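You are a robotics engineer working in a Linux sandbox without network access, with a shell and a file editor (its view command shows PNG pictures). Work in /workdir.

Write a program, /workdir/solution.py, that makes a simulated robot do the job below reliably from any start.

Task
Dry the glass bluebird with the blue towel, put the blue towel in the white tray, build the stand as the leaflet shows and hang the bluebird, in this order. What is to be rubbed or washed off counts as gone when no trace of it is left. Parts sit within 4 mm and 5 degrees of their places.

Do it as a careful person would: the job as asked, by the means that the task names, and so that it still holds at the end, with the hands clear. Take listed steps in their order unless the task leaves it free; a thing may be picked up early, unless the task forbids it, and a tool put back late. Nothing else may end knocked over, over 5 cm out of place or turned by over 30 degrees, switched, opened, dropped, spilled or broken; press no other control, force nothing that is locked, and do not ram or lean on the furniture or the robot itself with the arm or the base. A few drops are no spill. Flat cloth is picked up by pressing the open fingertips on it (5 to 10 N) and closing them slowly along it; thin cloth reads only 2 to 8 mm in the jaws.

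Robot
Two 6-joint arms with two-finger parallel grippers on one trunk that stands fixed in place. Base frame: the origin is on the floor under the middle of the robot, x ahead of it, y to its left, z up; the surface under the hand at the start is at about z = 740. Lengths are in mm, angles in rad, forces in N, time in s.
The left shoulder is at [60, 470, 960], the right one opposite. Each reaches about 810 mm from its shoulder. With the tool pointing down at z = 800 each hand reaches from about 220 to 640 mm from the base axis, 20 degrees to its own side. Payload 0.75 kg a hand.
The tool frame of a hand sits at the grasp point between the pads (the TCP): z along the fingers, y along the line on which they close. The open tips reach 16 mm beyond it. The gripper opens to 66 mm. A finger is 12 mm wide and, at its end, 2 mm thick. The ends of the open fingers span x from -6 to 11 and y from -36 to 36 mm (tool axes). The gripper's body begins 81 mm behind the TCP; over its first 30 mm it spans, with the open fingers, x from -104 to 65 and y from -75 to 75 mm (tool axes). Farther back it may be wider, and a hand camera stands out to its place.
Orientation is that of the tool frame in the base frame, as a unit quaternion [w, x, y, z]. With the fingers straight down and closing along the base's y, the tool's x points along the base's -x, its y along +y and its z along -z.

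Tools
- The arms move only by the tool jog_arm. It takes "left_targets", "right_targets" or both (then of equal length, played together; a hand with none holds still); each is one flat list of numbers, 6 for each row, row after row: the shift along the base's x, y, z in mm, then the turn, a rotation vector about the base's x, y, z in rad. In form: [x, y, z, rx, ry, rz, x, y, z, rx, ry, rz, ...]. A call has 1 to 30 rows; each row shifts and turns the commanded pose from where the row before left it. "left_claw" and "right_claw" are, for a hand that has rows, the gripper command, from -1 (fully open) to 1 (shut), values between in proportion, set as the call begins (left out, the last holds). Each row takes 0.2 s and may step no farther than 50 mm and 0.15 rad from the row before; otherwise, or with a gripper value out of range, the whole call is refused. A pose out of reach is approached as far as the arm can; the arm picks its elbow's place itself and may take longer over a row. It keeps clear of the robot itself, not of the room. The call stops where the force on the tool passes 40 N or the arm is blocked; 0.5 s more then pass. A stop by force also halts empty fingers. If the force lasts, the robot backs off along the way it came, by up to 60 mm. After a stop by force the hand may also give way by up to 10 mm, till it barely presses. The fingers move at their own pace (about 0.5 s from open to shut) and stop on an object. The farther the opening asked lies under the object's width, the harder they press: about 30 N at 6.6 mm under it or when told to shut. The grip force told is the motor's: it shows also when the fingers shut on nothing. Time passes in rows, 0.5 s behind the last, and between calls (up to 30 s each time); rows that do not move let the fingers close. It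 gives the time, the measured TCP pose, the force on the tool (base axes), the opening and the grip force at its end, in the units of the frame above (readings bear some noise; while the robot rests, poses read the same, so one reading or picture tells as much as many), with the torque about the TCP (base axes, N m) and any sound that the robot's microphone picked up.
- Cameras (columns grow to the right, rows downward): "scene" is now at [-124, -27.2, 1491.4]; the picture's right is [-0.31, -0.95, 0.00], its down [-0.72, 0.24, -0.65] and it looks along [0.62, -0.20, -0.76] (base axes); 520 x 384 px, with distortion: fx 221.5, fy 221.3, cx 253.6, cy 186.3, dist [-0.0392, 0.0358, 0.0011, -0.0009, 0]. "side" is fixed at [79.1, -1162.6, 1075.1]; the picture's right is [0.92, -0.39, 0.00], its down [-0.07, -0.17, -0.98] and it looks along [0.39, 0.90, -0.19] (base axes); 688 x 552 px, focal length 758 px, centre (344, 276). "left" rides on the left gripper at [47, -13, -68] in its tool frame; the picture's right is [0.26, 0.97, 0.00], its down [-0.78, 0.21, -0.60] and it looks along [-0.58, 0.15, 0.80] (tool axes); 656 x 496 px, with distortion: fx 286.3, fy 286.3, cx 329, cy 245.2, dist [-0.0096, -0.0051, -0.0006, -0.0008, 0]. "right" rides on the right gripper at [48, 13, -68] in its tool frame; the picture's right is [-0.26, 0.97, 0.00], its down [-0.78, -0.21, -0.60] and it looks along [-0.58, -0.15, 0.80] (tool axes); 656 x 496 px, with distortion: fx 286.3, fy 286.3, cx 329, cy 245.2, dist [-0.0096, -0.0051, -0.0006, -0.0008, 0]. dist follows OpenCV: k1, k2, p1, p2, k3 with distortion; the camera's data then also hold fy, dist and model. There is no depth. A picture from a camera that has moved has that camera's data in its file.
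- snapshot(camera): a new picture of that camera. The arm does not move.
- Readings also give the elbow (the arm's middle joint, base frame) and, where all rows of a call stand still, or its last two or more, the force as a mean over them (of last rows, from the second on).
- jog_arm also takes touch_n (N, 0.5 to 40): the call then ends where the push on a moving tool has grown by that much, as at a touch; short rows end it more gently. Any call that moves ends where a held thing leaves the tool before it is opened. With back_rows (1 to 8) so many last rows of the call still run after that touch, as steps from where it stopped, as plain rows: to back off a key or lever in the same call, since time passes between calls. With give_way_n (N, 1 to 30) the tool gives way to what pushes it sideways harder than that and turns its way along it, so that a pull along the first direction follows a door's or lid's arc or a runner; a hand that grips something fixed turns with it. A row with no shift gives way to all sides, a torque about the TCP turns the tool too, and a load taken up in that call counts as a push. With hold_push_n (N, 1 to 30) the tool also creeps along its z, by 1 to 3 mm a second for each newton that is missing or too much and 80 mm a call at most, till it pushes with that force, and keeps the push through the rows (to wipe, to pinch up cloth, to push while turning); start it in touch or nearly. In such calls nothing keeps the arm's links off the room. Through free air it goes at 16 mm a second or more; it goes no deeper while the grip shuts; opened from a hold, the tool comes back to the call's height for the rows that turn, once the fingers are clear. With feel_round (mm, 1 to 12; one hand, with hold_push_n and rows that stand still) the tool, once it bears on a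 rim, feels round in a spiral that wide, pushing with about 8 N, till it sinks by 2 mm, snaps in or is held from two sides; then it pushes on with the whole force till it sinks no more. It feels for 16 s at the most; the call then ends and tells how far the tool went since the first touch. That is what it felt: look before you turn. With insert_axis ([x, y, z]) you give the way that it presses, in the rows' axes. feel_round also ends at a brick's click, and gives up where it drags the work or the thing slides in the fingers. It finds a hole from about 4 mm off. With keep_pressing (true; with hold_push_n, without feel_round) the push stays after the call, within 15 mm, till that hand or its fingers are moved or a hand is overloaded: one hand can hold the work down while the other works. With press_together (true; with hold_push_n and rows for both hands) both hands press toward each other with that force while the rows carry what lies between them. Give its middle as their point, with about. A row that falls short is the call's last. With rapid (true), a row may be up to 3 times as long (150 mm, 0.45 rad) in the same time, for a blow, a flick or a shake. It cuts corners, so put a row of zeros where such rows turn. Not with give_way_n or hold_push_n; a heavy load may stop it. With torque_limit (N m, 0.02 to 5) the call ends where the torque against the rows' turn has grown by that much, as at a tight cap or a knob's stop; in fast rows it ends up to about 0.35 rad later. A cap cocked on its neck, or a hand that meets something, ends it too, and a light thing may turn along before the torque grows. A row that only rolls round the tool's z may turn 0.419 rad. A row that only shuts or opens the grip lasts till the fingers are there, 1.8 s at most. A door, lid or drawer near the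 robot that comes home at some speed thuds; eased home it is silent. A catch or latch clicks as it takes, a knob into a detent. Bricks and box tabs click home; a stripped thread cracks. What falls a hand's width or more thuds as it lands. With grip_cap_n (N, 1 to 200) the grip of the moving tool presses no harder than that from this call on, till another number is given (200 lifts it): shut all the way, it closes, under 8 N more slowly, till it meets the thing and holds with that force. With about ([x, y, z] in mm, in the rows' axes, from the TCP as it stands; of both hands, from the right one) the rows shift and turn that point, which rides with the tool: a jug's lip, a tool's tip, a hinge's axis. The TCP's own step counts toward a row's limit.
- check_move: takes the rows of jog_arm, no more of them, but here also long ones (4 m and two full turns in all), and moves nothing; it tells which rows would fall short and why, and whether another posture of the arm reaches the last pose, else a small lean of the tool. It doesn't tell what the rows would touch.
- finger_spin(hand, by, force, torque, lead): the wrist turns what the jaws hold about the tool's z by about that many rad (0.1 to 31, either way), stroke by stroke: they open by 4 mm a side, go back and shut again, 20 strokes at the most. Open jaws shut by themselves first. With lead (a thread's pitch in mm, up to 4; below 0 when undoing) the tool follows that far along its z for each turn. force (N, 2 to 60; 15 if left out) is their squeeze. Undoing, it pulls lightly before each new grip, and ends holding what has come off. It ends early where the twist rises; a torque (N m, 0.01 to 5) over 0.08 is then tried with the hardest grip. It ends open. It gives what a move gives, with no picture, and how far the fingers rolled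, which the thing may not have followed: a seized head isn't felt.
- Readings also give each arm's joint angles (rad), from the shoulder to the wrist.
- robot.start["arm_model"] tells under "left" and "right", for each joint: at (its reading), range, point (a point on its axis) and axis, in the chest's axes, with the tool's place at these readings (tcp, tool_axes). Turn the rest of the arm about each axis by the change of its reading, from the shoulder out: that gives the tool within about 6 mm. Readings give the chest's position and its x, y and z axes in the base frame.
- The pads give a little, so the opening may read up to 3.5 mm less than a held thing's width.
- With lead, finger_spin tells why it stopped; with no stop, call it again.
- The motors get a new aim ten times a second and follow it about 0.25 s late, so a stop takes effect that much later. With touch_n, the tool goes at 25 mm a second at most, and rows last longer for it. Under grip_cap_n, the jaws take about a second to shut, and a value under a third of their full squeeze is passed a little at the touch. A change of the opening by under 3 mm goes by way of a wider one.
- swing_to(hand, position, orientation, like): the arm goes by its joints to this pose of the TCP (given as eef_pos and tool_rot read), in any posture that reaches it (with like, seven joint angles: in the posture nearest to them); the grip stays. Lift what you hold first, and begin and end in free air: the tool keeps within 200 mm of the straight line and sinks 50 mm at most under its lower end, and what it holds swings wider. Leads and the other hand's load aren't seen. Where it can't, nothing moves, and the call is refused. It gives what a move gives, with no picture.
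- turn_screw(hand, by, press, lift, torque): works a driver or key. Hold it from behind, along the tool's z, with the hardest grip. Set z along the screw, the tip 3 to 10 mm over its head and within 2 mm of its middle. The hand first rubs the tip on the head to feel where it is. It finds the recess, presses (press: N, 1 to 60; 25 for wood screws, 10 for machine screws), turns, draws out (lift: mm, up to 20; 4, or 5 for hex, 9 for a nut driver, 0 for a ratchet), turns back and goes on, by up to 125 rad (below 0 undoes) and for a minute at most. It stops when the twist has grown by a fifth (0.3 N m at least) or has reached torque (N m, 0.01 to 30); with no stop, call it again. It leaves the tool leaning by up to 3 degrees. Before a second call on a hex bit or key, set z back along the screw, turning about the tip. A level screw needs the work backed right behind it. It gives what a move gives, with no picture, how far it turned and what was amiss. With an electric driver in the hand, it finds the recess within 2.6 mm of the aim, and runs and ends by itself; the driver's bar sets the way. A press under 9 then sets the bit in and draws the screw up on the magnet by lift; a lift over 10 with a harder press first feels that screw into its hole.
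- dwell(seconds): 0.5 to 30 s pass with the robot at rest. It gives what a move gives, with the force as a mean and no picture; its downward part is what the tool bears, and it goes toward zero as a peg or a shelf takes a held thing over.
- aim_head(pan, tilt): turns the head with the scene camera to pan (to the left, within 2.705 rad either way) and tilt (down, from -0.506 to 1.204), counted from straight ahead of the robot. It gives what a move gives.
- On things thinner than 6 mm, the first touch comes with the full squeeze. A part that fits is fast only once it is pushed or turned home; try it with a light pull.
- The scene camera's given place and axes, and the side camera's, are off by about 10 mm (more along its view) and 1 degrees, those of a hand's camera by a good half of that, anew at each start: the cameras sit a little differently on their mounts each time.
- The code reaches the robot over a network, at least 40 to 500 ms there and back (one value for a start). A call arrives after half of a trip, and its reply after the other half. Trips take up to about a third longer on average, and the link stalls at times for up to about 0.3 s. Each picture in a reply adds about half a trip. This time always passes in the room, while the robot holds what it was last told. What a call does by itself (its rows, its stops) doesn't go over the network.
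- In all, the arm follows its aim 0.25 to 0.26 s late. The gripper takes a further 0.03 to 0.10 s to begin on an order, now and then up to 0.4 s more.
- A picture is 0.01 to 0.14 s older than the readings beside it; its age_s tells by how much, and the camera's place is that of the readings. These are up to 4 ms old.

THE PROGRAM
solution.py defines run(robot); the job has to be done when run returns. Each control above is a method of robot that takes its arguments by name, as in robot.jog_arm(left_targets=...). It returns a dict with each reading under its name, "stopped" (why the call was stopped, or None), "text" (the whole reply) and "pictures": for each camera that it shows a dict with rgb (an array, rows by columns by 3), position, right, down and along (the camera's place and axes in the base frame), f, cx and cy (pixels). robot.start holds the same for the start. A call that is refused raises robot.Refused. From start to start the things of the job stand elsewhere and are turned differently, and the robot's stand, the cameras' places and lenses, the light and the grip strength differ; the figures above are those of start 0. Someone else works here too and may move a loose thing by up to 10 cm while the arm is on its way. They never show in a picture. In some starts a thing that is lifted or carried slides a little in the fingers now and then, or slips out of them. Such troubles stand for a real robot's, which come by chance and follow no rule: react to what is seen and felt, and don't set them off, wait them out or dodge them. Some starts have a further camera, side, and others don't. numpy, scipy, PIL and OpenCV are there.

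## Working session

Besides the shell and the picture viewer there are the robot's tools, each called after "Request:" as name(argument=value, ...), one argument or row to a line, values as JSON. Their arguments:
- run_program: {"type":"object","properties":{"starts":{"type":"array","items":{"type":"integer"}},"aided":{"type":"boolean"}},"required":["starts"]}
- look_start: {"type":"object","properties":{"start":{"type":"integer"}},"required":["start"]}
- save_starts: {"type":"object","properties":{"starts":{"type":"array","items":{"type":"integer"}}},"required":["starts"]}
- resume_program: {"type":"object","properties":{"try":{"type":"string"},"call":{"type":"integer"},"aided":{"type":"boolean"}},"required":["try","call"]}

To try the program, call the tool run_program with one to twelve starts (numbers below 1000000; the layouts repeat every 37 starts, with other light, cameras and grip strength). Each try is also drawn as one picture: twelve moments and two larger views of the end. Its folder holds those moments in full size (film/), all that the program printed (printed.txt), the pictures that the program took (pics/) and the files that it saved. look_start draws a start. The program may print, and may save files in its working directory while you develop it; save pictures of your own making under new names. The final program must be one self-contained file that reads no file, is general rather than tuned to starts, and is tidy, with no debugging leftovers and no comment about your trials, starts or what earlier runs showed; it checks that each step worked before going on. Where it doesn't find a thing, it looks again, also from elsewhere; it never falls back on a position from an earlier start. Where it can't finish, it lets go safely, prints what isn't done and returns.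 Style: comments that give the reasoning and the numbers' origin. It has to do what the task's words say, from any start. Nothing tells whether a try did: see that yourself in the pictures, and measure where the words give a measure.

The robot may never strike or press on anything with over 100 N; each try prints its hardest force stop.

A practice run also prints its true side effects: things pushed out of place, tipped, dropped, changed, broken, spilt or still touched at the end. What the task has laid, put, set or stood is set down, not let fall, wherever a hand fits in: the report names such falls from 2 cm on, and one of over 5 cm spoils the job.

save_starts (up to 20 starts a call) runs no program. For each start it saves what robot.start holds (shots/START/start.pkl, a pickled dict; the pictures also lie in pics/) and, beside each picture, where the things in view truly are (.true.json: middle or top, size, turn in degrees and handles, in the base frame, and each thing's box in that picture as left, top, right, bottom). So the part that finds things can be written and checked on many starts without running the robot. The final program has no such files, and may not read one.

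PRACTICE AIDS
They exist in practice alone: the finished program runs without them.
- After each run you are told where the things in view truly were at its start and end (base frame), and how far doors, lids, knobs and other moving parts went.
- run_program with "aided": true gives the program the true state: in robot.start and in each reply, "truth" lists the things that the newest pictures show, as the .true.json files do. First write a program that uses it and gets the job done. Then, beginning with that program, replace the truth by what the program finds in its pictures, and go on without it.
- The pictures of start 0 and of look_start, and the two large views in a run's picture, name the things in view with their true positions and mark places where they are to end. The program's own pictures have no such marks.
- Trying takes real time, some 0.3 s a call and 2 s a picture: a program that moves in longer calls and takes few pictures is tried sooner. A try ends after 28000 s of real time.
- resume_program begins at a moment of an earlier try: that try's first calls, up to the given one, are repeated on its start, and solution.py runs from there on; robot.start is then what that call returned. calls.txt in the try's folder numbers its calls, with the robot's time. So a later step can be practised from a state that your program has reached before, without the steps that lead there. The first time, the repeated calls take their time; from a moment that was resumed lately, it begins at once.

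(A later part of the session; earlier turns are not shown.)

View /workdir/dev/m1.png

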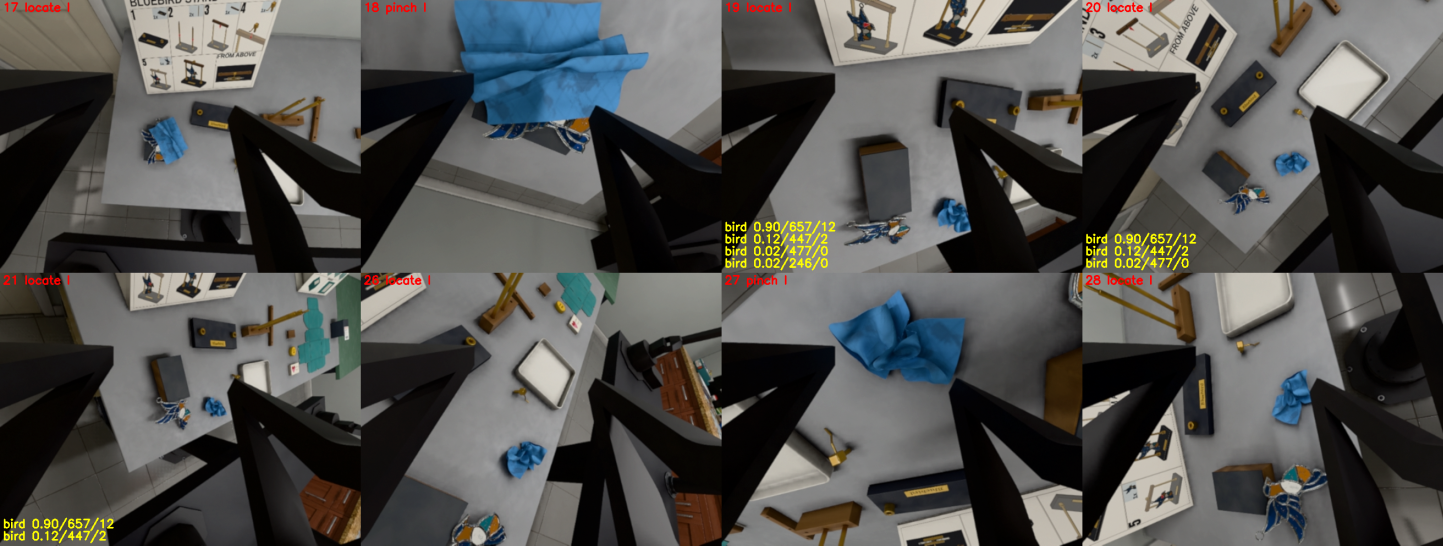

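View /workdir/dev/m.png

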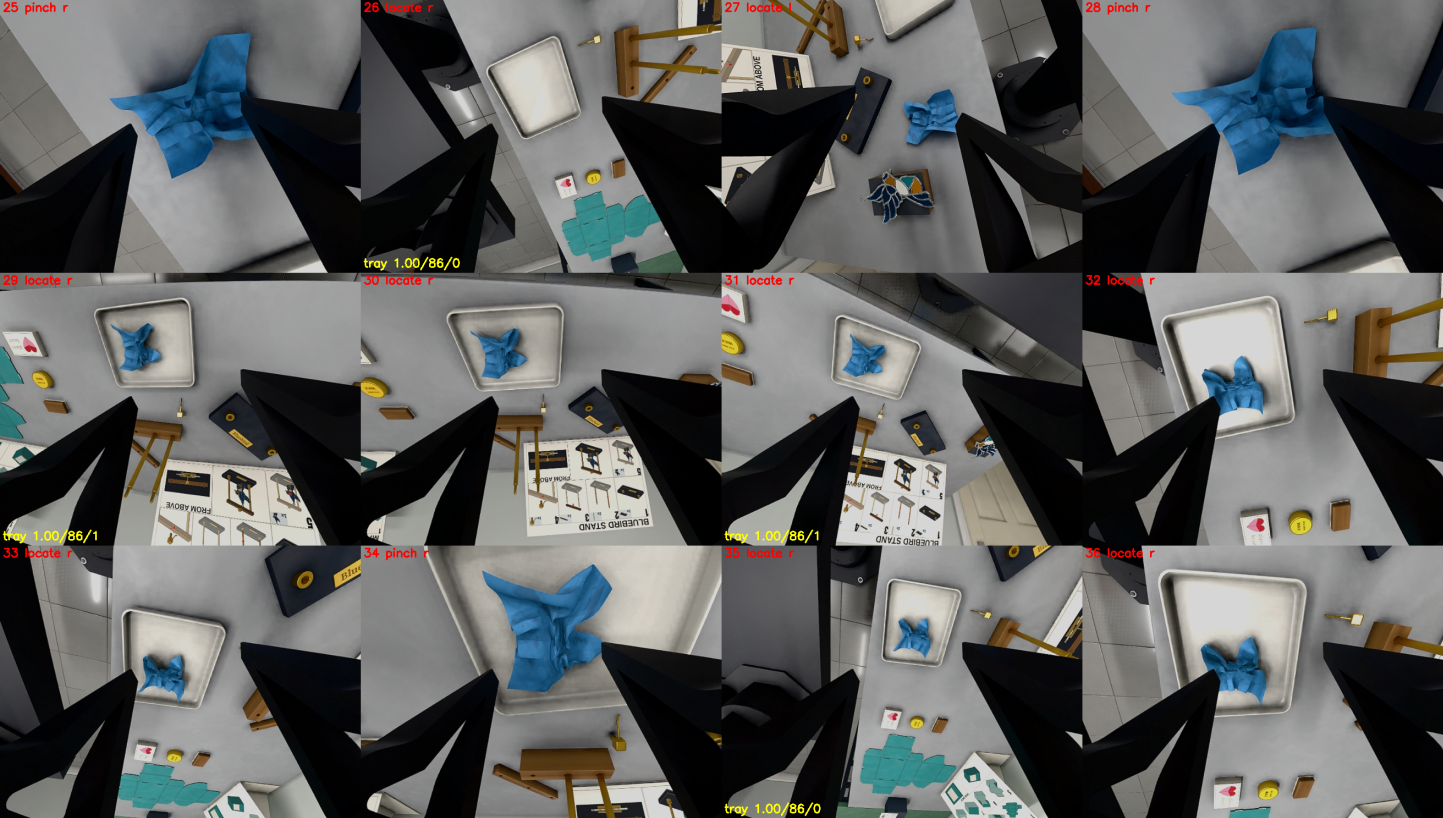

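```bash
cd /workdir && for r in 119 113; do echo == $r; grep -v "fit \(base\|leaflet\|holder\|left\|right\|tray\)" runs/019_start$r/trace.txt | awk '/mount second/{f=1} f' | grep -v "line miss\|recover\|NOFIT" | head -75 | cut -c1-175; done
```

```text
== 119
  455  55 mount second upright
  455  55   locate second upright
  460  56       fit second upright 0.96/89/2 d0.9/0.2
  460  56     seated second upright -> True 5s
  460  56   choose second upright <1.25,R,4818> at [  6.   -3.5 110. ] way [-0.8  0.4 -0.5] close [0.5 0.9 0. ] slant 0.00
  460  56   take R second upright 4818
  469  57     fit second upright 0.78/58/1 d0.3/0.2
  471  58     fit second upright 0.70/57/0 d0.0/0.1
  477  59     fit second upright 0.56/55/0 d0.0/0.0
  481  59     TRUE [545.0, -230.0, 847.0] yaw -90.0 tilt 0 BELIEF [ 547.  -227.3  846.9] up [0.0, 0.0, 1.0] open 26
  486  59     check_hold R
  486  60       fit second upright 0.90/31/1 d6.5/3.2
  486  60   best_goal R G24:0.0 -> (282,-48,744;-57) 0s
  486  60   insert R . 30.00 . 140
  489  60     DROP second upright (502,-115,862;-74)
  490  60     REPLY clock: 490.3 left_eef_pos: [299.1, 396.3, 1050.4] left_tool_rot: [0.007, 0.016, 1.0, -0.019] left_wrist_force: [1.5, 0.2, 0.1] left_mean force: [1.53, -0.5
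  492  60     TROUBLE the second upright slipped out of the right hand
  492  60 mount second upright
  492  60   locate second upright
  505  62     fit second upright 1.00/120/0 d6.9/0.3
  505  62   locate second upright
  509  63     fit second upright 0.99/122/2 d0.4/0.1
  509  63   choose second upright <5.95,R,426> at [-14.7   0.  176.6] way [ 0.9  0.  -0.3] close [-0. -1.  0.] slant 0.00
  509  63   take R second upright 426
  516  64     fit second upright 0.89/107/1 d0.3/0.0
  518  65     fit second upright 0.92/106/0 d0.1/0.0
  520  66     fit second upright 0.81/105/0 d0.0/0.0
  524  66     TRUE [388.0, -192.0, 745.0] yaw 97.0 tilt 90 BELIEF [ 389.3 -190.3  744.7] up [-1.0, -0.0, -0.0] open 26
  528  66     check_hold R
  528  67       fit second upright 0.93/43/3 d48.0/15.7
  528  67   best_goal R G24:0.0 -> (282,-48,744;18) 0s
  528  67   insert R . 30.00 . 140
  533  67     REPLY clock: 532.9 left_eef_pos: [299.0, 396.7, 1050.7] left_tool_rot: [0.008, 0.016, 1.0, -0.019] left_wrist_force: [0.0, -0.7, 0.2] left_wrist_torque: [-0.03, 
  533  67     TROUBLE the second upright slipped out of the right hand
  533  67 mount second upright
  533  67   locate second upright
  545  69     fit second upright 0.94/188/1 d2.3/0.1
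  545  69   locate second upright
  550  70     fit second upright 0.84/117/0 d0.3/0.0
  550  70   choose second upright <7.79,R,826> at [-14.4  -2.6 141.8] way [ 0.9  0.2 -0.3] close [ 0.1 -0.9 -0.3] slant 0.35
  550  70   take R second upright 826
  556  71     fit second upright 1.00/68/0 d0.3/0.0
  559  72     fit second upright 1.00/63/0 d0.1/0.0
  565  72     REPLY clock: 564.8 left_eef_pos: [299.0, 396.8, 1050.9] left_tool_rot: [0.008, 0.016, 1.0, -0.019] left_wrist_force: [0.6, -0.2, 0.1] left_wrist_torque: [-0.02, 
  565  72     TROUBLE the right arm was stopped: stopped in row 6 (right hand): the force on the tool passed its limit at 40 N (the readings are from after the stop); the comm
  568  72 mount second upright
  568  72   locate second upright
  574  73     fit second upright 0.89/114/1 d0.2/0.0
  574  73   choose second upright <8.05,R,820> at [-11.7  -4.4 148. ] way [ 0.9  0.2 -0.3] close [-0.1  0.9  0.3] slant 0.35
  574  73   relay second upright . -> <G150:7.4,.> 2s
  574  73   choose second upright <14.59,R,198> at [-12.3  -0.   51.8] way [0.9 0.  0.3] close [-0. -1.  0.] slant 0.00
  574  73   take R second upright 820
  588  74     fit second upright 0.97/78/1 d0.3/0.0
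  590  75     fit second upright 1.00/75/0 d0.0/0.0
  594  76     fit second upright 0.96/74/1 d0.1/0.0
  597  76     TRUE [404.0, -191.0, 745.0] yaw -66.0 tilt 90 BELIEF [ 405.4 -190.1  744.7] up [-1.0, 0.0, 0.0] open 30
  608  76     check_hold R
  608  77       fit second upright 0.63/67/2 d6.9/9.1
  608  77   best_goal R G24:0.0 -> (282,-48,744;78) 0s
  608  77   insert R . 30.00 . 140
  614  77     check_hold R
  617  78     line_up R . 140
  642  83       TROUBLE the second upright and the base could not be seen together
  646  83 mount second upright
  646  83   locate base
  650  84   best_goal R G24:0.0 -> (281,-48,744;79) 0s
  650  84   insert R . 30.00 . 140
  652  84     check_hold R
  655  85     line_up R . 140
  670  90       TROUBLE the second upright and the base could not be seen together
  674  90 mount second upright
  674  90   locate base
  679  91   best_goal R G24:0.0 -> (281,-48,744;78) 0s
  679  91   insert R . 30.00 . 140
  681  91     check_hold R
== 113
  468  51 mount second upright
  468  51   locate second upright
  472  52       fit second upright 0.94/89/1 d0.3/0.3
  472  52     seated second upright -> True 5s
  472  52   choose second upright <1.16,R,4818> at [  6.   -3.5 110. ] way [-0.8  0.4 -0.5] close [0.5 0.9 0. ] slant 0.00
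  472  52   take R second upright 4818
  481  53     fit second upright 0.75/56/1 d0.1/0.4
  483  54     fit second upright 0.59/56/0 d0.0/0.0
  494  55     TRUE [545.0, -230.0, 847.0] yaw -90.0 tilt 0 BELIEF [ 544.9 -225.1  847.1] up [-0.0, -0.0, 1.0] open 26
  500  55     check_hold R
  500  56       fit second upright 0.88/26/1 d4.4/2.9
  500  56   best_goal R G24:0.0 -> (306,-79,744;-51) 0s
  500  56   insert R . 30.00 . 140
  505  56     DROP second upright (434,-98,920;-64)
  507  56     REPLY clock: 507.1 left_eef_pos: [304.6, 397.8, 1048.4] left_tool_rot: [0.016, 0.011, 1.0, 0.003] left_wrist_force: [1.3, -0.3, 1.1] left_mean force: [1.23, -0.6
  508  56     TROUBLE the second upright slipped out of the right hand
  508  56 mount second upright
  508  56   locate second upright
  518  58     fit second upright 0.99/176/6 d16.6/8.7
  518  58   locate second upright
  523  59     fit second upright 0.90/117/4 d4.7/0.9
  523  59   choose second upright <3.48,R,25> at [ -4.9  -0.  114.9] way [ 1.   0.  -0.3] close [0. 1. 0.] slant 0.00
  523  59   take R second upright 25
  529  60     fit second upright 0.97/61/0 d5.4/1.8
  532  61     fit second upright 0.98/49/4 d14.6/4.6
  532  61     TROUBLE the second upright has been moved
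  537  61 mount second upright
  537  61   locate second upright
  541  62     fit second upright 0.83/107/1 d0.3/0.1
  541  62   choose second upright <4.26,R,738> at [-14.2  -3.8 101.6] way [ 0.9  0.2 -0.3] close [ 0.3 -1.   0. ] slant 0.00
  541  62   take R second upright 738
  547  63     fit second upright 0.99/74/1 d0.3/0.4
  550  64     fit second upright 0.94/72/0 d0.2/0.1
  558  65     fit second upright 0.94/72/0 d0.1/0.1
  564  65     TRUE [482.0, -227.0, 762.0] yaw 20.0 tilt 101 BELIEF [ 474.1 -206.   766.3] up [-0.98, 0.03, 0.2] open 26
  570  65     REPLY clock: 569.5 left_eef_pos: [304.6, 398.2, 1048.7] left_tool_rot: [0.017, 0.01, 1.0, 0.002] left_wrist_force: [0.0, -0.1, -0.5] left_wrist_torque: [0.02, 0.
  570  65     TROUBLE the second upright slipped out of the right hand
  576  65 mount second upright
  576  65   locate second upright
  590  67     fit second upright 0.82/188/4 d10.3/10.2
  590  67   locate second upright
  596  68     fit second upright 0.94/72/0 d9.4/0.3
  596  68   choose second upright <5.18,R,348> at [-12.5  -0.  143.5] way [ 1.  0. -0.] close [0. 1. 0.] slant 0.00
  596  68   take R second upright 348
  601  69     fit second upright 0.65/63/4 d17.6/3.7
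  601  69     TROUBLE the second upright has been moved
  605  69 mount second upright
  605  69   locate second upright
  611  70     fit second upright 0.94/78/0 d2.5/0.6
  611  70   choose second upright <6.70,R,823> at [-14.2  -3.8 141.6] way [ 0.9  0.2 -0.3] close [ 0.3 -1.   0. ] slant 0.00
  611  70   take R second upright 823
  622  71     fit second upright 0.79/56/0 d6.0/1.7
  626  72     TROUBLE the second upright is not where it was
  630  72 mount second upright
  630  72   locate second upright
  634  73     fit second upright 0.91/78/0 d4.1/0.5
  634  73   choose second upright <6.29,R,354> at [-12.5   0.  136.5] way [ 1.  0. -0.] close [-0. -1.  0.] slant 0.00
  634  73   take R second upright 354
  640  74     TROUBLE the second upright is not where it was
  644  74 mount second upright
  644  74   locate second upright
  649  75     fit second upright 0.91/70/0 d3.0/1.2
  649  75   choose second upright <6.77,R,817> at [-11.9  -3.2 148.2] way [ 0.9  0.2 -0.3] close [-0.3  1.   0. ] slant 0.00
  649  75   take R second upright 817
  662  76     fit second upright 0.67/63/0 d16.3/1.4
  662  76     TROUBLE the second upright has been moved
  666  76 mount second upright
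  666  76   locate second upright
  672  77     fit second upright 0.86/64/3 d0.3/0.4
  672  77   relay second upright . -> <G112:7.3,.> 2s
  672  77   choose second upright <13.15,R,186> at [-12.5   0.   56.5] way [ 1.  0. -0.] close [-0. -1.  0.] slant 0.00
  672  77   take R second upright 186
  680  78     fit second upright 0.77/70/0 d0.9/2.1
  684  79     fit second upright 0.75/68/0 d0.1/0.1
  687  80     fit second upright 0.62/68/0 d0.0/0.0
```

View /workdir/runs/019_start119/film.png

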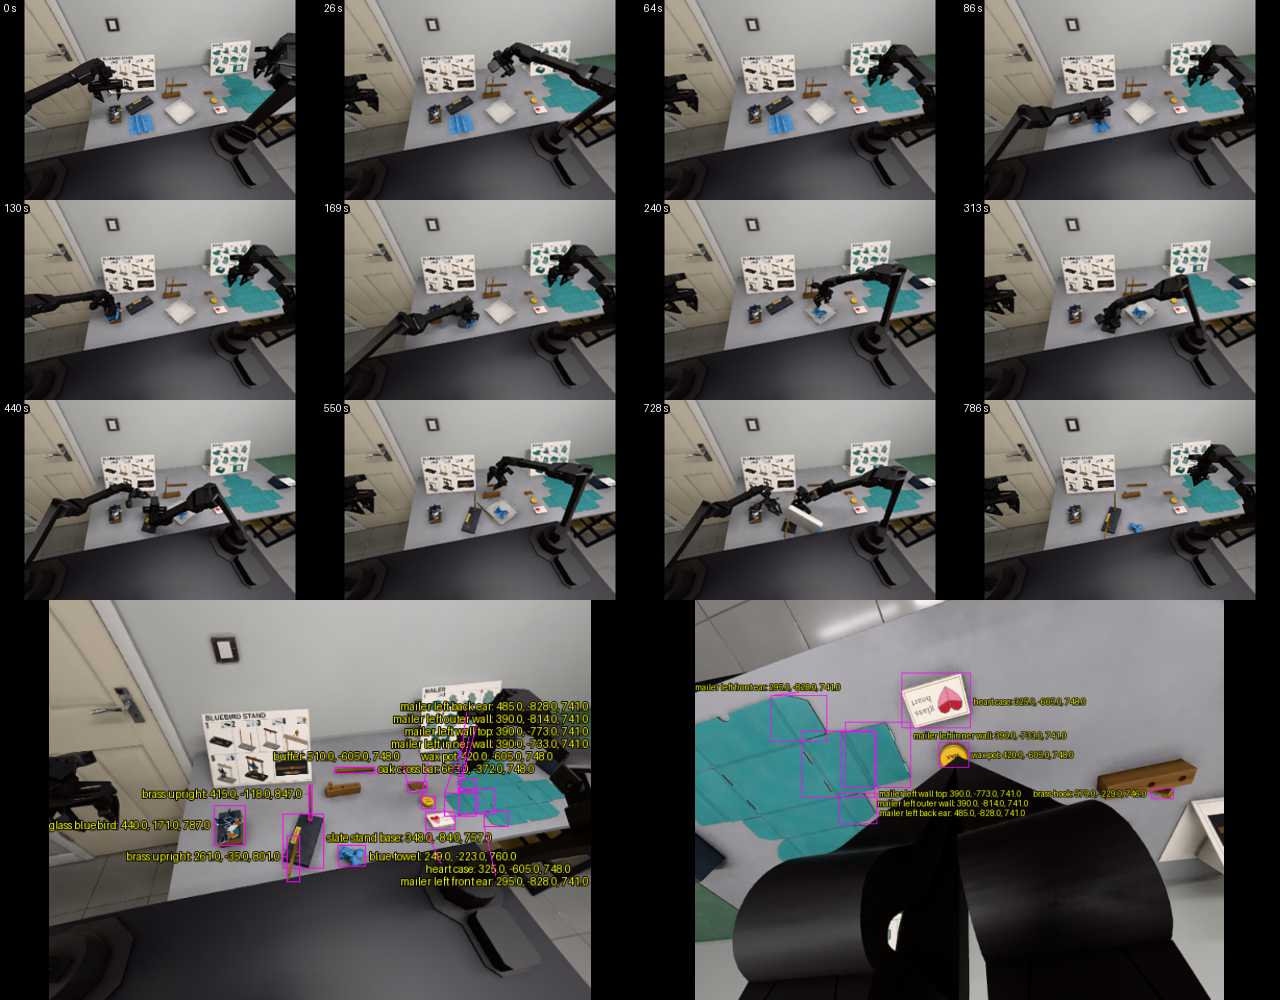

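```bash
cd /workdir && wc -l src/*.py && cat src/i_job.py
```

```text
   315 src/a_geom.py
   262 src/c_vision.py
    92 src/d_models.py
   199 src/d_things.py
   176 src/d_things_search.py
   216 src/e_belief.py
   263 src/f_arm.py
   368 src/g_rig.py
   318 src/h_hands.py
   425 src/i_job.py
  2634 total


# ----------------------------------------------------------------------------------------------
# The job
# ----------------------------------------------------------------------------------------------
# The turns that leave a part the same.
SAME = {"upright": about(2, degrees(0, 360, 15)), "hook": [np.eye(3)], "bar": [about(2, a) @ about(0, b) for a in (0, np.pi) for b in (0, np.pi)]}
# The way of the ring's middle in the hook's frame: from in front of the tip down into the dip.
RING_WAY = np.array([(0, -84, 8), (0, -54, 8), (0, -48, 8), (0, -40, 5.5), WIRE[2]])
# The panes' middles in an order that keeps the fingertips on the glass. They stay over the block
# too, for pressing on the overhang would tip the bird.
WIPE_TOUR = np.clip([PANES[k][1].mean(0) for k in (3, 0, 3, 1, 2, 5, 6, 13, 7, 8, 11, 12, 13, 10, 9, 4, 3)], (-30, -62, 0), (30, 48, 9))
WIPE_TOUR[1, 1] = 48
TOUCH_HEIGHT = 7.5  # of the fingertips over the block when they rest on the bird with the cloth between
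# Dry panes stay under 0.045 and wet ones pass 0.1; the small head pane is mostly lead, which shines by itself.
WET = np.where(np.arange(len(PANES)) == 9, 0.16, 0.06)


def goals_of(name, stand):
    """Where a part may go, for a base at stand. The bar must not be held over its holes. The bird
    may come a little turned or with its tail forward, since it swings true by itself. It faces the
    front, unless it has fallen on its face; the glass is the same from behind."""
    if name != "bird":
        return Goals(stand @ PARTS[name] @ pose(R=SAME[name.split()[-1]]), 0.0, (60 if name in RODS else 50) * EZ, 62 if name == "bar" else np.inf)
    swings = list(itertools.product((0, -0.2, 0.2), (0, 0.17), (np.eye(4), FACE_DOWN)))
    return Goals([stand @ PARTS["hook"] @ pose(WIRE[2], about(2, yaw) @ about(0, np.pi / 2 - lean)) @ pose(-RING) @ face for yaw, lean, face in swings],
                 [4 * abs(yaw) + 4 * lean + 3 * (face is FACE_DOWN) for yaw, lean, face in swings], stand[:3, :3] @ (RING_WAY[0] - WIRE[2]))


def stand_up_to(name, stand):
    """The base and the parts that are in place before this one."""
    return [("base", stand)] + [(part, stand @ T) for part, T in itertools.takewhile(lambda item: item[0] != name, PARTS.items())]


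def drags(starts, rng):
    """For each start (x, y, yaw) a random way to drag the base by one socket: straight, round and
    straight again. It is too heavy to lift, and turns about its far end like a trailer; 30 mm or
    more of pull for each radian let the grip follow that. Returns the ends held and the ways."""
    n = len(starts)
    end, angle = rng.choice((-1, 1), n), rng.uniform(-2.2, 2.2, (n, 1))
    first, then, radius = (rng.uniform(low, 130, (n, 1)).clip(least) for low, least in ((-130, 0), (0, 0), (-50, 30)))
    angle *= rng.random((n, 1)) ** 0.4
    pulls = np.hstack([np.tile(part, count) / count for part, count in ((first, 6), (radius * np.abs(angle), 20), (then, 6))])
    yaws = starts[:, 2:] + angle * ramp(np.arange(33), 6, 26)
    ahead = end[:, None, None] * np.stack([np.cos(yaws), np.sin(yaws)], -1)
    tails = np.cumsum(np.concatenate([starts[:, None, :2] - 100 * ahead[:, :1], pulls[..., None] * ahead[:, 1:]], 1), 1)
    return end, np.concatenate([tails + 100 * ahead, yaws[..., None]], -1)


def socket_distance(states, end, side):
    """From a shoulder, seen from above."""
    sockets = states[..., :2] + SOCKET_X * np.asarray(end)[..., None] * np.stack([np.cos(states[..., 2]), np.sin(states[..., 2])], -1)
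    return np.linalg.norm(sockets - SHOULDER[side][:2], axis=-1)


def planar(states):
    return pose(np.concatenate([states[..., :2], np.full(states.shape[:-1] + (1,), TABLE)], -1), about(2, states[..., 2]))


class Job(Hands):
    site = np.eye(4)        # where the base has been set ready

    def tray_goals(self):
        """The towel's long side goes along the tray's."""
        return Goals([self.belief["tray"] @ pose((0, 0, 8), about(2, a)) for a in (-np.pi / 2, np.pi / 2)])

    def wipe(self, depth):
        belief = self.belief
        tour = at(belief["bird"], WIPE_TOUR * (1, 1, 0) + (TOUCH_HEIGHT - 4) * EZ)
        far = tour[np.linalg.norm(tour - SHOULDER["left"], axis=1).argmax()]
        turns = about(2, degrees(0, 360, 15))
        arm, _ = self.fetch("towel", Goals(pose(far + 4 * EZ, turns)))
        ways = self.tool_for(arm, pose(tour, turns[:, None]))
        turned = np.linalg.norm(turn_of(ways[:, 0, :3, :3] @ arm.tool[:3, :3].T), axis=1)
        way = ways[np.argmin(arm.strain(ways, 2, ("bird", "block"), 1.5).max(1) + 0.1 * turned)]
        self.go(arm, shifted(way[0], 70 * EZ), 35)
        self.touching = True
        way = shifted(way, -depth * EZ)
        for strokes in (way[:1], way[1:], way[-2::-1]):
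            arm.way_back = [shifted(strokes[-1], 70 * EZ)]
            arm.line(*strokes, speed=35)
        self.lift(arm, 70)
        self.put_by(arm, self.tray_goals())

    def wet_panes(self):
        """Looks at the bird closely from several sides. A lamp's reflection shows from one side only
        and a bead from all, so the views vote on each pane; one that none shows counts as wet."""
        self.locate("bird")
        views, wet, dry = [], np.zeros(len(PANES)), np.zeros(len(PANES))
        for _ in range(5):
            points = at(self.belief["bird"], grid((-45, 40), (-70, 0, 60), BIRD_FACE))
            for view in self.overview(points, 130, views, 1.5):
                views.append(view)
                if self.match(view, "bird", 4):
                    view.camera = self.belief[view.name]
                    reading = glints(view, self.belief["bird"])
                    wet, dry = wet + (reading >= WET), dry + (reading < WET)
            if np.all(np.maximum(wet, dry) >= 2):
                break
        return int(np.sum(wet >= dry))

    def dry_bird(self):
        """Each further round presses harder: 5 mm under the touch gives some 6 N."""
        for depth in (5.0, 7.0, 8.0):
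            self.attempt(self.wipe, depth)
            if not self.attempt(self.wet_panes):
                return
        print("Some panes of the bluebird still glint after three rounds of wiping.")

    def stow_towel(self):
        self.locate("tray")
        self.set_down(*self.fetch("towel", self.tray_goals()))
        self.locate("tray")
        self.locate("towel")
        if np.abs(at(inv(self.belief["tray"]), self.belief["towel"][:3, 3])[:2]).max() > 25:
            raise Trouble("the towel hangs over the tray's rim")

    def footprints(self, *ignore):
        """Points along the outlines of all that the base could run into."""
        points = []
        for name in set(self.things()) - {"base", "bird", *RODS, *ignore}:
            for box in kind_of(name).solids:
                (hx, hy, hz), T = box.half, self.belief[name] @ box.frame
                points += [at(T, border(-hx, hx, -hy, hy, z, 12)) for z in (-hz, hz)[:1 + (name in ("hook", "bar"))]]
        return np.vstack(points)[:, :2].astype(np.float32)

    def slab_gaps(self, ways, points):
        """The least gap between the slab and the points, or the front of the known table, along each way."""
        gaps = []
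        for x, y, yaw in np.moveaxis(ways.astype(np.float32), 0, -1)[..., None]:
            c, s, dx, dy = np.cos(yaw), np.sin(yaw), points[:, 0] - x, points[:, 1] - y
            apart = np.maximum(np.abs(c * dx + s * dy) - 100, np.abs(c * dy - s * dx) - 45).min(1)
            gaps.append(np.minimum(apart, (x - 100 * np.abs(c) - 45 * np.abs(s))[:, 0] - self.low[0] + 10))
        return np.array(gaps).T

    def build_cost(self, stand, picks, limit=np.inf):
        """How well the hands could build the stand and hang the bird with the base at stand."""
        total = 3 * ramp(at(stand, RING_WAY[0])[0], 330, 250)       # glass is not carried near the table's front edge
        for name in ("bird", "hook", "bar", *RODS[::-1]):
            with self.without("base"), self.reserving(stand_up_to(name, stand)):
                total += self.choose(name, goals_of(name, stand), picks[name])[0]
            if total >= limit:
                return np.inf
        return total

    def drag_grasp(self, end, way):
        """The cost, arm and grasp for one drag."""
        grasps, options = KINDS["base"].grasps, []
        which = np.flatnonzero(grasps.poses[:, 0, 3] * end > 0)
        for arm in self.arms:
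            cost, able = grasps.costs[which], np.arange(len(which))
            worst = self.strains(arm, "base", planar(way[[0, -1]]), grasps.poses[which]).max(0)
            able = able[np.isfinite(worst)]
            worst[able] = np.maximum(worst[able], arm.strain(planar(way[4:-1:4])[:, None] @ grasps.poses[which[able]], 35, ("base",)).max(0, initial=0))
            options.append(((cost + worst).min(), arm, which[(cost + worst).argmin()]))
        return min(options, key=lambda option: option[0])

    def drag_plans(self):
        """Random plans of up to three drags that keep clear of things and within 700 mm of a shoulder,
        each as (cost, ends held, ways). They are grouped by where they lead, the cheapest first."""
        start, cells = vec(*self.belief["base"][:2, 3], yaw_of(self.belief["base"])), {}
        points = self.footprints()
        points = points[np.linalg.norm(points - start[:2], axis=1) < 380]
        least = min(12.0, self.slab_gaps(start[None, None], points)[0, 0] - 1)
        level = [(0.0, [], [])]
        for _ in range(3):
            parents = [level[k] for k in self.rng.integers(len(level), size=2000)]
            ends, ways = drags(np.array([ways[-1][-1] if ways else start for _, _, ways in parents]), self.rng)
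            gaps = self.slab_gaps(ways, points)
            far = np.min([np.maximum.accumulate(socket_distance(ways, ends[:, None], side), 1) for side in SHOULDER], 0)
            counts = np.logical_and.accumulate((gaps > least) & (far < 700), 1).sum(1)
            for (cost, before, earlier), end, way, gap, reach, count in zip(parents, ends, ways, gaps, far, counts):
                for n in range(count, 4, -4):
                    length = np.linalg.norm(np.diff(way[:n] * (1, 1, 100), axis=0), axis=1).sum()
                    own = 1.5 + length / 300 + 15 / (gap[3:n].min().clip(0) + 5) + 15 / (gap[n - 1].clip(0) + 5) + 2 * ramp(reach[n - 1], 590, 700)
                    if length > 20:
                        cell = tuple(np.round(vec(*way[n - 1, :2], wrap(way[n - 1, 2])) / (25, 25, 0.2)))
                        cells.setdefault(cell, []).append((cost + own, before + [end], earlier + [way[:n]]))
            cells = {cell: sorted(plans, key=lambda plan: plan[0])[:4] for cell, plans in cells.items()}
            level = [plans[0] for plans in cells.values()] or level
        return list(cells.values())

    def plan_base(self, picks, limit):
        """The cheapest plan that ends in a place fit for building; None if none comes under the limit."""
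        groups = self.drag_plans() if limit > 5 else []
        if not groups:
            return None
        # The whole cost takes long to reckon, so the places are first sorted by what asks most of them:
        # hanging the bird, and the right arm's reach to the farther socket.
        states = np.array([plans[0][2][-1][-1] for plans in groups])
        hung = planar(states) @ goals_of("bird", np.eye(4)).poses[0]
        with self.without("base"):
            hanging = [(self.strains(arm, "bird", hung, KINDS["bird"].grasps.holds[cheap]) + cost[cheap]).min(1)
                       for arm, (cost, _) in picks["bird"].items() for cheap in [np.argsort(cost)[:14]]]
        reaching = np.maximum(*[socket_distance(states, end, "right") for end in (-1, 1)])
        rank = [plans[0][0] for plans in groups] + np.min(hanging, 0) + np.maximum(reaching - 560, 0) / 15
        best, reckoned = None, 0
        for k in np.argsort(rank)[:min(200, np.isfinite(rank).sum())]:
            for cost, ends, ways in groups[k]:
                cost += sum(0.5 * self.drag_grasp(end, way)[0] for end, way in zip(ends, ways))
                if cost < limit:
                    cost, reckoned = cost + self.build_cost(planar(ways[-1][-1]), picks, limit - cost), reckoned + 1
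                    if cost < limit:
                        best, limit = (cost, ends, ways), cost
                    break
            if reckoned >= (24 if np.isfinite(limit) else 120):
                break
        return best

    def part_picks(self, name):
        """What each hold of a part costs each arm. The hook and the bar may be laid down on the way
        and taken anew, and whichever hinders the other is taken first."""
        with self.without(*{"bar": ["hook"], "hook": ["bar"]}.get(name, [])):
            picks = {arm: self.pick_costs(arm, name) for arm in self.arms}
            costs = self.relay(name, lambda arm, _: picks[arm][0])[1] if name in ("hook", "bar") else {arm: picks[arm][0] for arm in self.arms}
        if not np.isfinite(list(costs.values())).any():        # then it tells nothing about where to build
            costs = {arm: kind_of(name).grasps.hold_costs for arm in self.arms}
        return {arm: (costs[arm], picks[arm][1]) for arm in self.arms}

    def drag(self, end, way):
        cost, arm, k = self.drag_grasp(end, way)
        self.take(arm, "base", k)
        way = way[np.r_[True, np.any(np.diff(way, axis=0) != 0, axis=1)]]
        arm.line(*(planar(way[1:]) @ KINDS["base"].grasps.poses[k]), speed=70)
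        self.recover()

    def set_aside(self, name, stand, keep_off=()):
        """Moves a loose part out of the way, to where it can later be taken for its place."""
        with self.reserving([*stand_up_to(name, stand), *keep_off]):
            stations = self.stations(name, goals_of(name, stand))
        self.set_down(*self.fetch(name, stations))

    def place_base(self):
        """The bird has to come from the name plate's side, so the base is turned and pulled to where
        the arms can work on it. After each drag it is looked at and the rest planned anew."""
        for _ in range(7):
            self.locate("base")
            picks = {name: self.part_picks(name) for name in ("bird", *PARTS)}
            here = self.build_cost(self.belief["base"], picks)
            plan = self.plan_base(picks, here - 1)
            loose_parts = [name for name in ("hook", "bar") if norm(self.belief[name][:3, 3] - self.belief["base"][:3, 3]) < 330]
            with self.without(*loose_parts):
                cleared = self.plan_base(picks, (plan[0] if plan else here) - 2 * RELAY) if loose_parts else None
            if (plan or cleared) and any(arm.held for arm in self.arms):
                self.free_hands()
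                continue
            if cleared:
                swept = np.vstack(cleared[2])
                in_way = [name for name in loose_parts if self.slab_gaps(swept[None], self.footprints(*set(self.things()) - {name})).min() < 25]
                for name in in_way:
                    self.set_aside(name, planar(swept[-1]), [("base", T @ pose((0, y, 0))) for T in planar(swept[::4]) for y in (-20, 20)])
                plan = cleared
            if plan is None:
                if np.isfinite(here):
                    self.site = self.belief["base"]
                    return
                raise Trouble("no place to build the stand was found")
            self.drag(plan[1][0], plan[2][0])
        raise Trouble("the base did not come to a place fit for building")

    def line_up(self, arm, joints, distance, limit=0.45):
        """The other hand looks till each joint (a point of the held thing, and the part that it meets)
        is known to within limit across."""
        name = arm.held
        for point, target in joints:
            good = 0
            for _ in range(5):
                view = self.watch(arm.other, name, point, target, distance)
                if view is None:
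                    continue
                seen = self.match_stand(view, name)
                good += target in seen and name in seen
                if good > (len(joints) == 1) and np.linalg.eigvalsh(self.belief.between(name, point, target)[:2, :2]).max() < limit ** 2:
                    break
            if not good:
                raise Trouble("the %s and the %s could not be seen together" % (name, target))

    def match_stand(self, view, held):
        """Matches all that has been built, then the held part; returns what was seen."""
        return [name for name in ("base", *filter(self.mounted, PARTS), held) if self.match(view, name)]

    def insert(self, arm, place, depth, joints, distance):
        """place(h) is the held part's pose h above where it begins to enter."""
        name = arm.held
        self.go(arm, self.tool_for(arm, place(30)))
        self.check_hold(arm)
        seated = self.tool_for(arm, place(-depth))
        arm.way_back, arm.way_on = [self.tool_for(arm, place(30))], [seated, seated @ BACK]
        arm.line(self.tool_for(arm, place(13)))
        self.line_up(arm, joints, distance)
        for height in (5, 2):
            arm.line(self.tool_for(arm, place(height)), speed=20)
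            self.match_stand(arm.other.look(), name)

        def sunk():
            return -gap_between(place(0), self.belief[name])[2]

        # The command goes on past the mouth: a part that missed it stays behind and presses with a few newtons.
        self.touching = True
        arm.line(self.tool_for(arm, place(-8)), speed=15)
        if sunk() < 3.5:
            arm.send([arm.command] * 2, hold_push_n=8, feel_round=4, insert_axis=[0, 0, -1])
            if sunk() < 3.5:
                raise Trouble("the %s did not find its hole" % name)
        arm.line(self.tool_for(arm, place(-depth - 4)), speed=20)
        if sunk() < depth - 3:
            arm.send([arm.command] * 10, hold_push_n=14, insert_axis=[0, 0, -1])
            if sunk() < depth - 4:
                raise Trouble("the %s sticks %.0f mm above its seat" % (name, depth - sunk()))

    def fit_rod(self, name):
        belief = self.belief
        arm, goal = self.fetch(name, goals_of(name, belief["base"]))
        goal = inv(belief["base"]) @ goal
        self.insert(arm, lambda h: belief["base"] @ shifted(goal, (SOCKET_TOP - SEAT + h) * EZ), SOCKET_TOP - SEAT, [(np.zeros(3), "base")], 140)
        self.let_go(arm, *SEATS[name])

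    def hook_hinders(self):
        """Whether the hook lies against the bar, or where the fingers have to go."""
        def least_cost():
            return min(self.pick_costs(arm, "bar")[0].min() for arm in self.arms)

        with self.without("hook"):
            unhindered = least_cost()
        gap = clearance(moved_balls(self.belief["hook"], KINDS["hook"].balls), [box.moved(self.belief["bar"]) for box in KINDS["bar"].solids])
        return gap < 4 or least_cost() > unhindered + RELAY

    def fit_bar(self):
        belief = self.belief
        if not self.holder_of("bar") and "hook" not in self.lost and self.hook_hinders():
            self.set_aside("hook", belief["base"])
        arm, goal = self.fetch("bar", goals_of("bar", belief["base"]))
        flip = (inv(belief["base"]) @ goal)[:3, :3]

        def place(h):
            a, b = (at(belief[rod], (0, 0, ROD_LENGTH)) for rod in RODS)
            return pose((a + b) / 2 + (BAR_HALF + h) * EZ, about(2, np.arctan2(b[1] - a[1], b[0] - a[0])) @ flip)

        self.insert(arm, place, ROD_LENGTH - ROD_SHOULDER, [(flip.T @ (PARTS[rod][0, 3], 0, -BAR_HALF), rod) for rod in RODS], 140)
        self.let_go(arm, *SEATS["bar"])
        for rod in RODS:
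            belief.loosen(rod, vec(0, 0, 0, 0.008, 0.008, 0))

    def fit_hook(self):
        belief = self.belief
        arm, _ = self.fetch("hook", goals_of("hook", belief["base"]))
        self.insert(arm, lambda h: belief["bar"] @ pose((0, 0, BAR_HALF + PEG + h)), PEG, [(-PEG * EZ, "bar")], 120)
        self.let_go(arm, *SEATS["hook"])
        belief.loosen("bar", vec(1.5, 1.5, 0.1, 0.01, 0.001, 0.01))

    def hang_bird(self):
        belief = self.belief
        arm, goal = self.fetch("bird", goals_of("bird", belief["base"]))
        lean = (inv(belief["base"]) @ goal)[:3, :3]

        def tool(ring_place):
            return self.tool_for(arm, pose(at(belief["hook"], ring_place), belief["base"][:3, :3] @ lean) @ pose(-RING))

        self.go(arm, tool(RING_WAY[0]), speed=100)
        self.check_hold(arm)
        arm.way_back, arm.way_on = [arm.tool], [tool(WIRE[2] - 10 * EZ)]
        arm.line(tool(RING_WAY[1]))
        self.line_up(arm, [(RING, "hook")], 170, 0.8)
        self.match_stand(arm.look(), "bird")
        arm.way_back = [tool(p) for p in RING_WAY[::-1]]
        for p in RING_WAY[2:]:
            arm.line(tool(p), speed=15)
        # Only a ring that is on the wire holds the hand up when that is sent 7 mm lower.
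        self.touching = True
        arm.line(tool(WIRE[2] - (RING_DROP + 7) * EZ), speed=15)
        below = WIRE[2, 2] - at(inv(belief["hook"]), at(belief["bird"], RING))[2]
        if below > RING_DROP + 5:
            raise Trouble("the bluebird's ring missed the hook")
        arm.line(tool(WIRE[2] - (below - 0.5) * EZ), speed=15)
        seat, *rest = SEATS["bird"]
        self.let_go(arm, seat @ FACE_DOWN if lean[1, 2] > 0 else seat, *rest)

    def mounted(self, name):
        return self.belief.parent[name] == SEATS[name][2]

    def mount(self, name):
        if self.holder_of(name):        # a try has failed, perhaps because someone has moved the base
            self.locate("base")
        if name == RODS[0] and norm(self.belief["base"][:3, 3] - self.site[:3, 3]) > 20:
            self.place_base()
        if name in self.lost:
            self.locate(name)
        if not self.mounted(name):
            {"bar": self.fit_bar, "hook": self.fit_hook, "bird": self.hang_bird}.get(name, lambda: self.fit_rod(name))()
        self.locate(name)
        if not self.mounted(name):
            raise Trouble("the %s is not at its place" % name)

    def attempt(self, step, *arguments):
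        """Each step takes up from whatever state it finds, so after a trouble it is simply begun again."""
        for tries_left in range(7, -1, -1):
            try:
                return step(*arguments)
            except Trouble as trouble:
                print("Trouble:", trouble)
                self.recover()
                if not tries_left:
                    raise

    def withdraw(self):
        """Lays down whatever is still held and takes both hands clear."""
        for step, *arguments in ((self.free_hands,), (self.park, self.left), (self.park, self.right)):
            try:
                step(*arguments)
            except Trouble as trouble:
                print("Withdrawing:", trouble)


def run(robot):
    job = Job(robot)
    steps = [("find the things", job.attempt, job.survey), ("dry the bluebird", job.dry_bird),
             ("put the towel in the tray", job.attempt, job.stow_towel), ("set the base ready", job.attempt, job.place_base),
             *[("fit the " + name, job.attempt, job.mount, name) for name in PARTS], ("hang the bluebird", job.attempt, job.mount, "bird")]
    for k, (_, step, *arguments) in enumerate(steps):
        try:
            step(*arguments)
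        except Trouble:
            print("Not done: " + "; ".join(title for title, *_ in steps[k:]) + ".")
            break
    job.withdraw()
```

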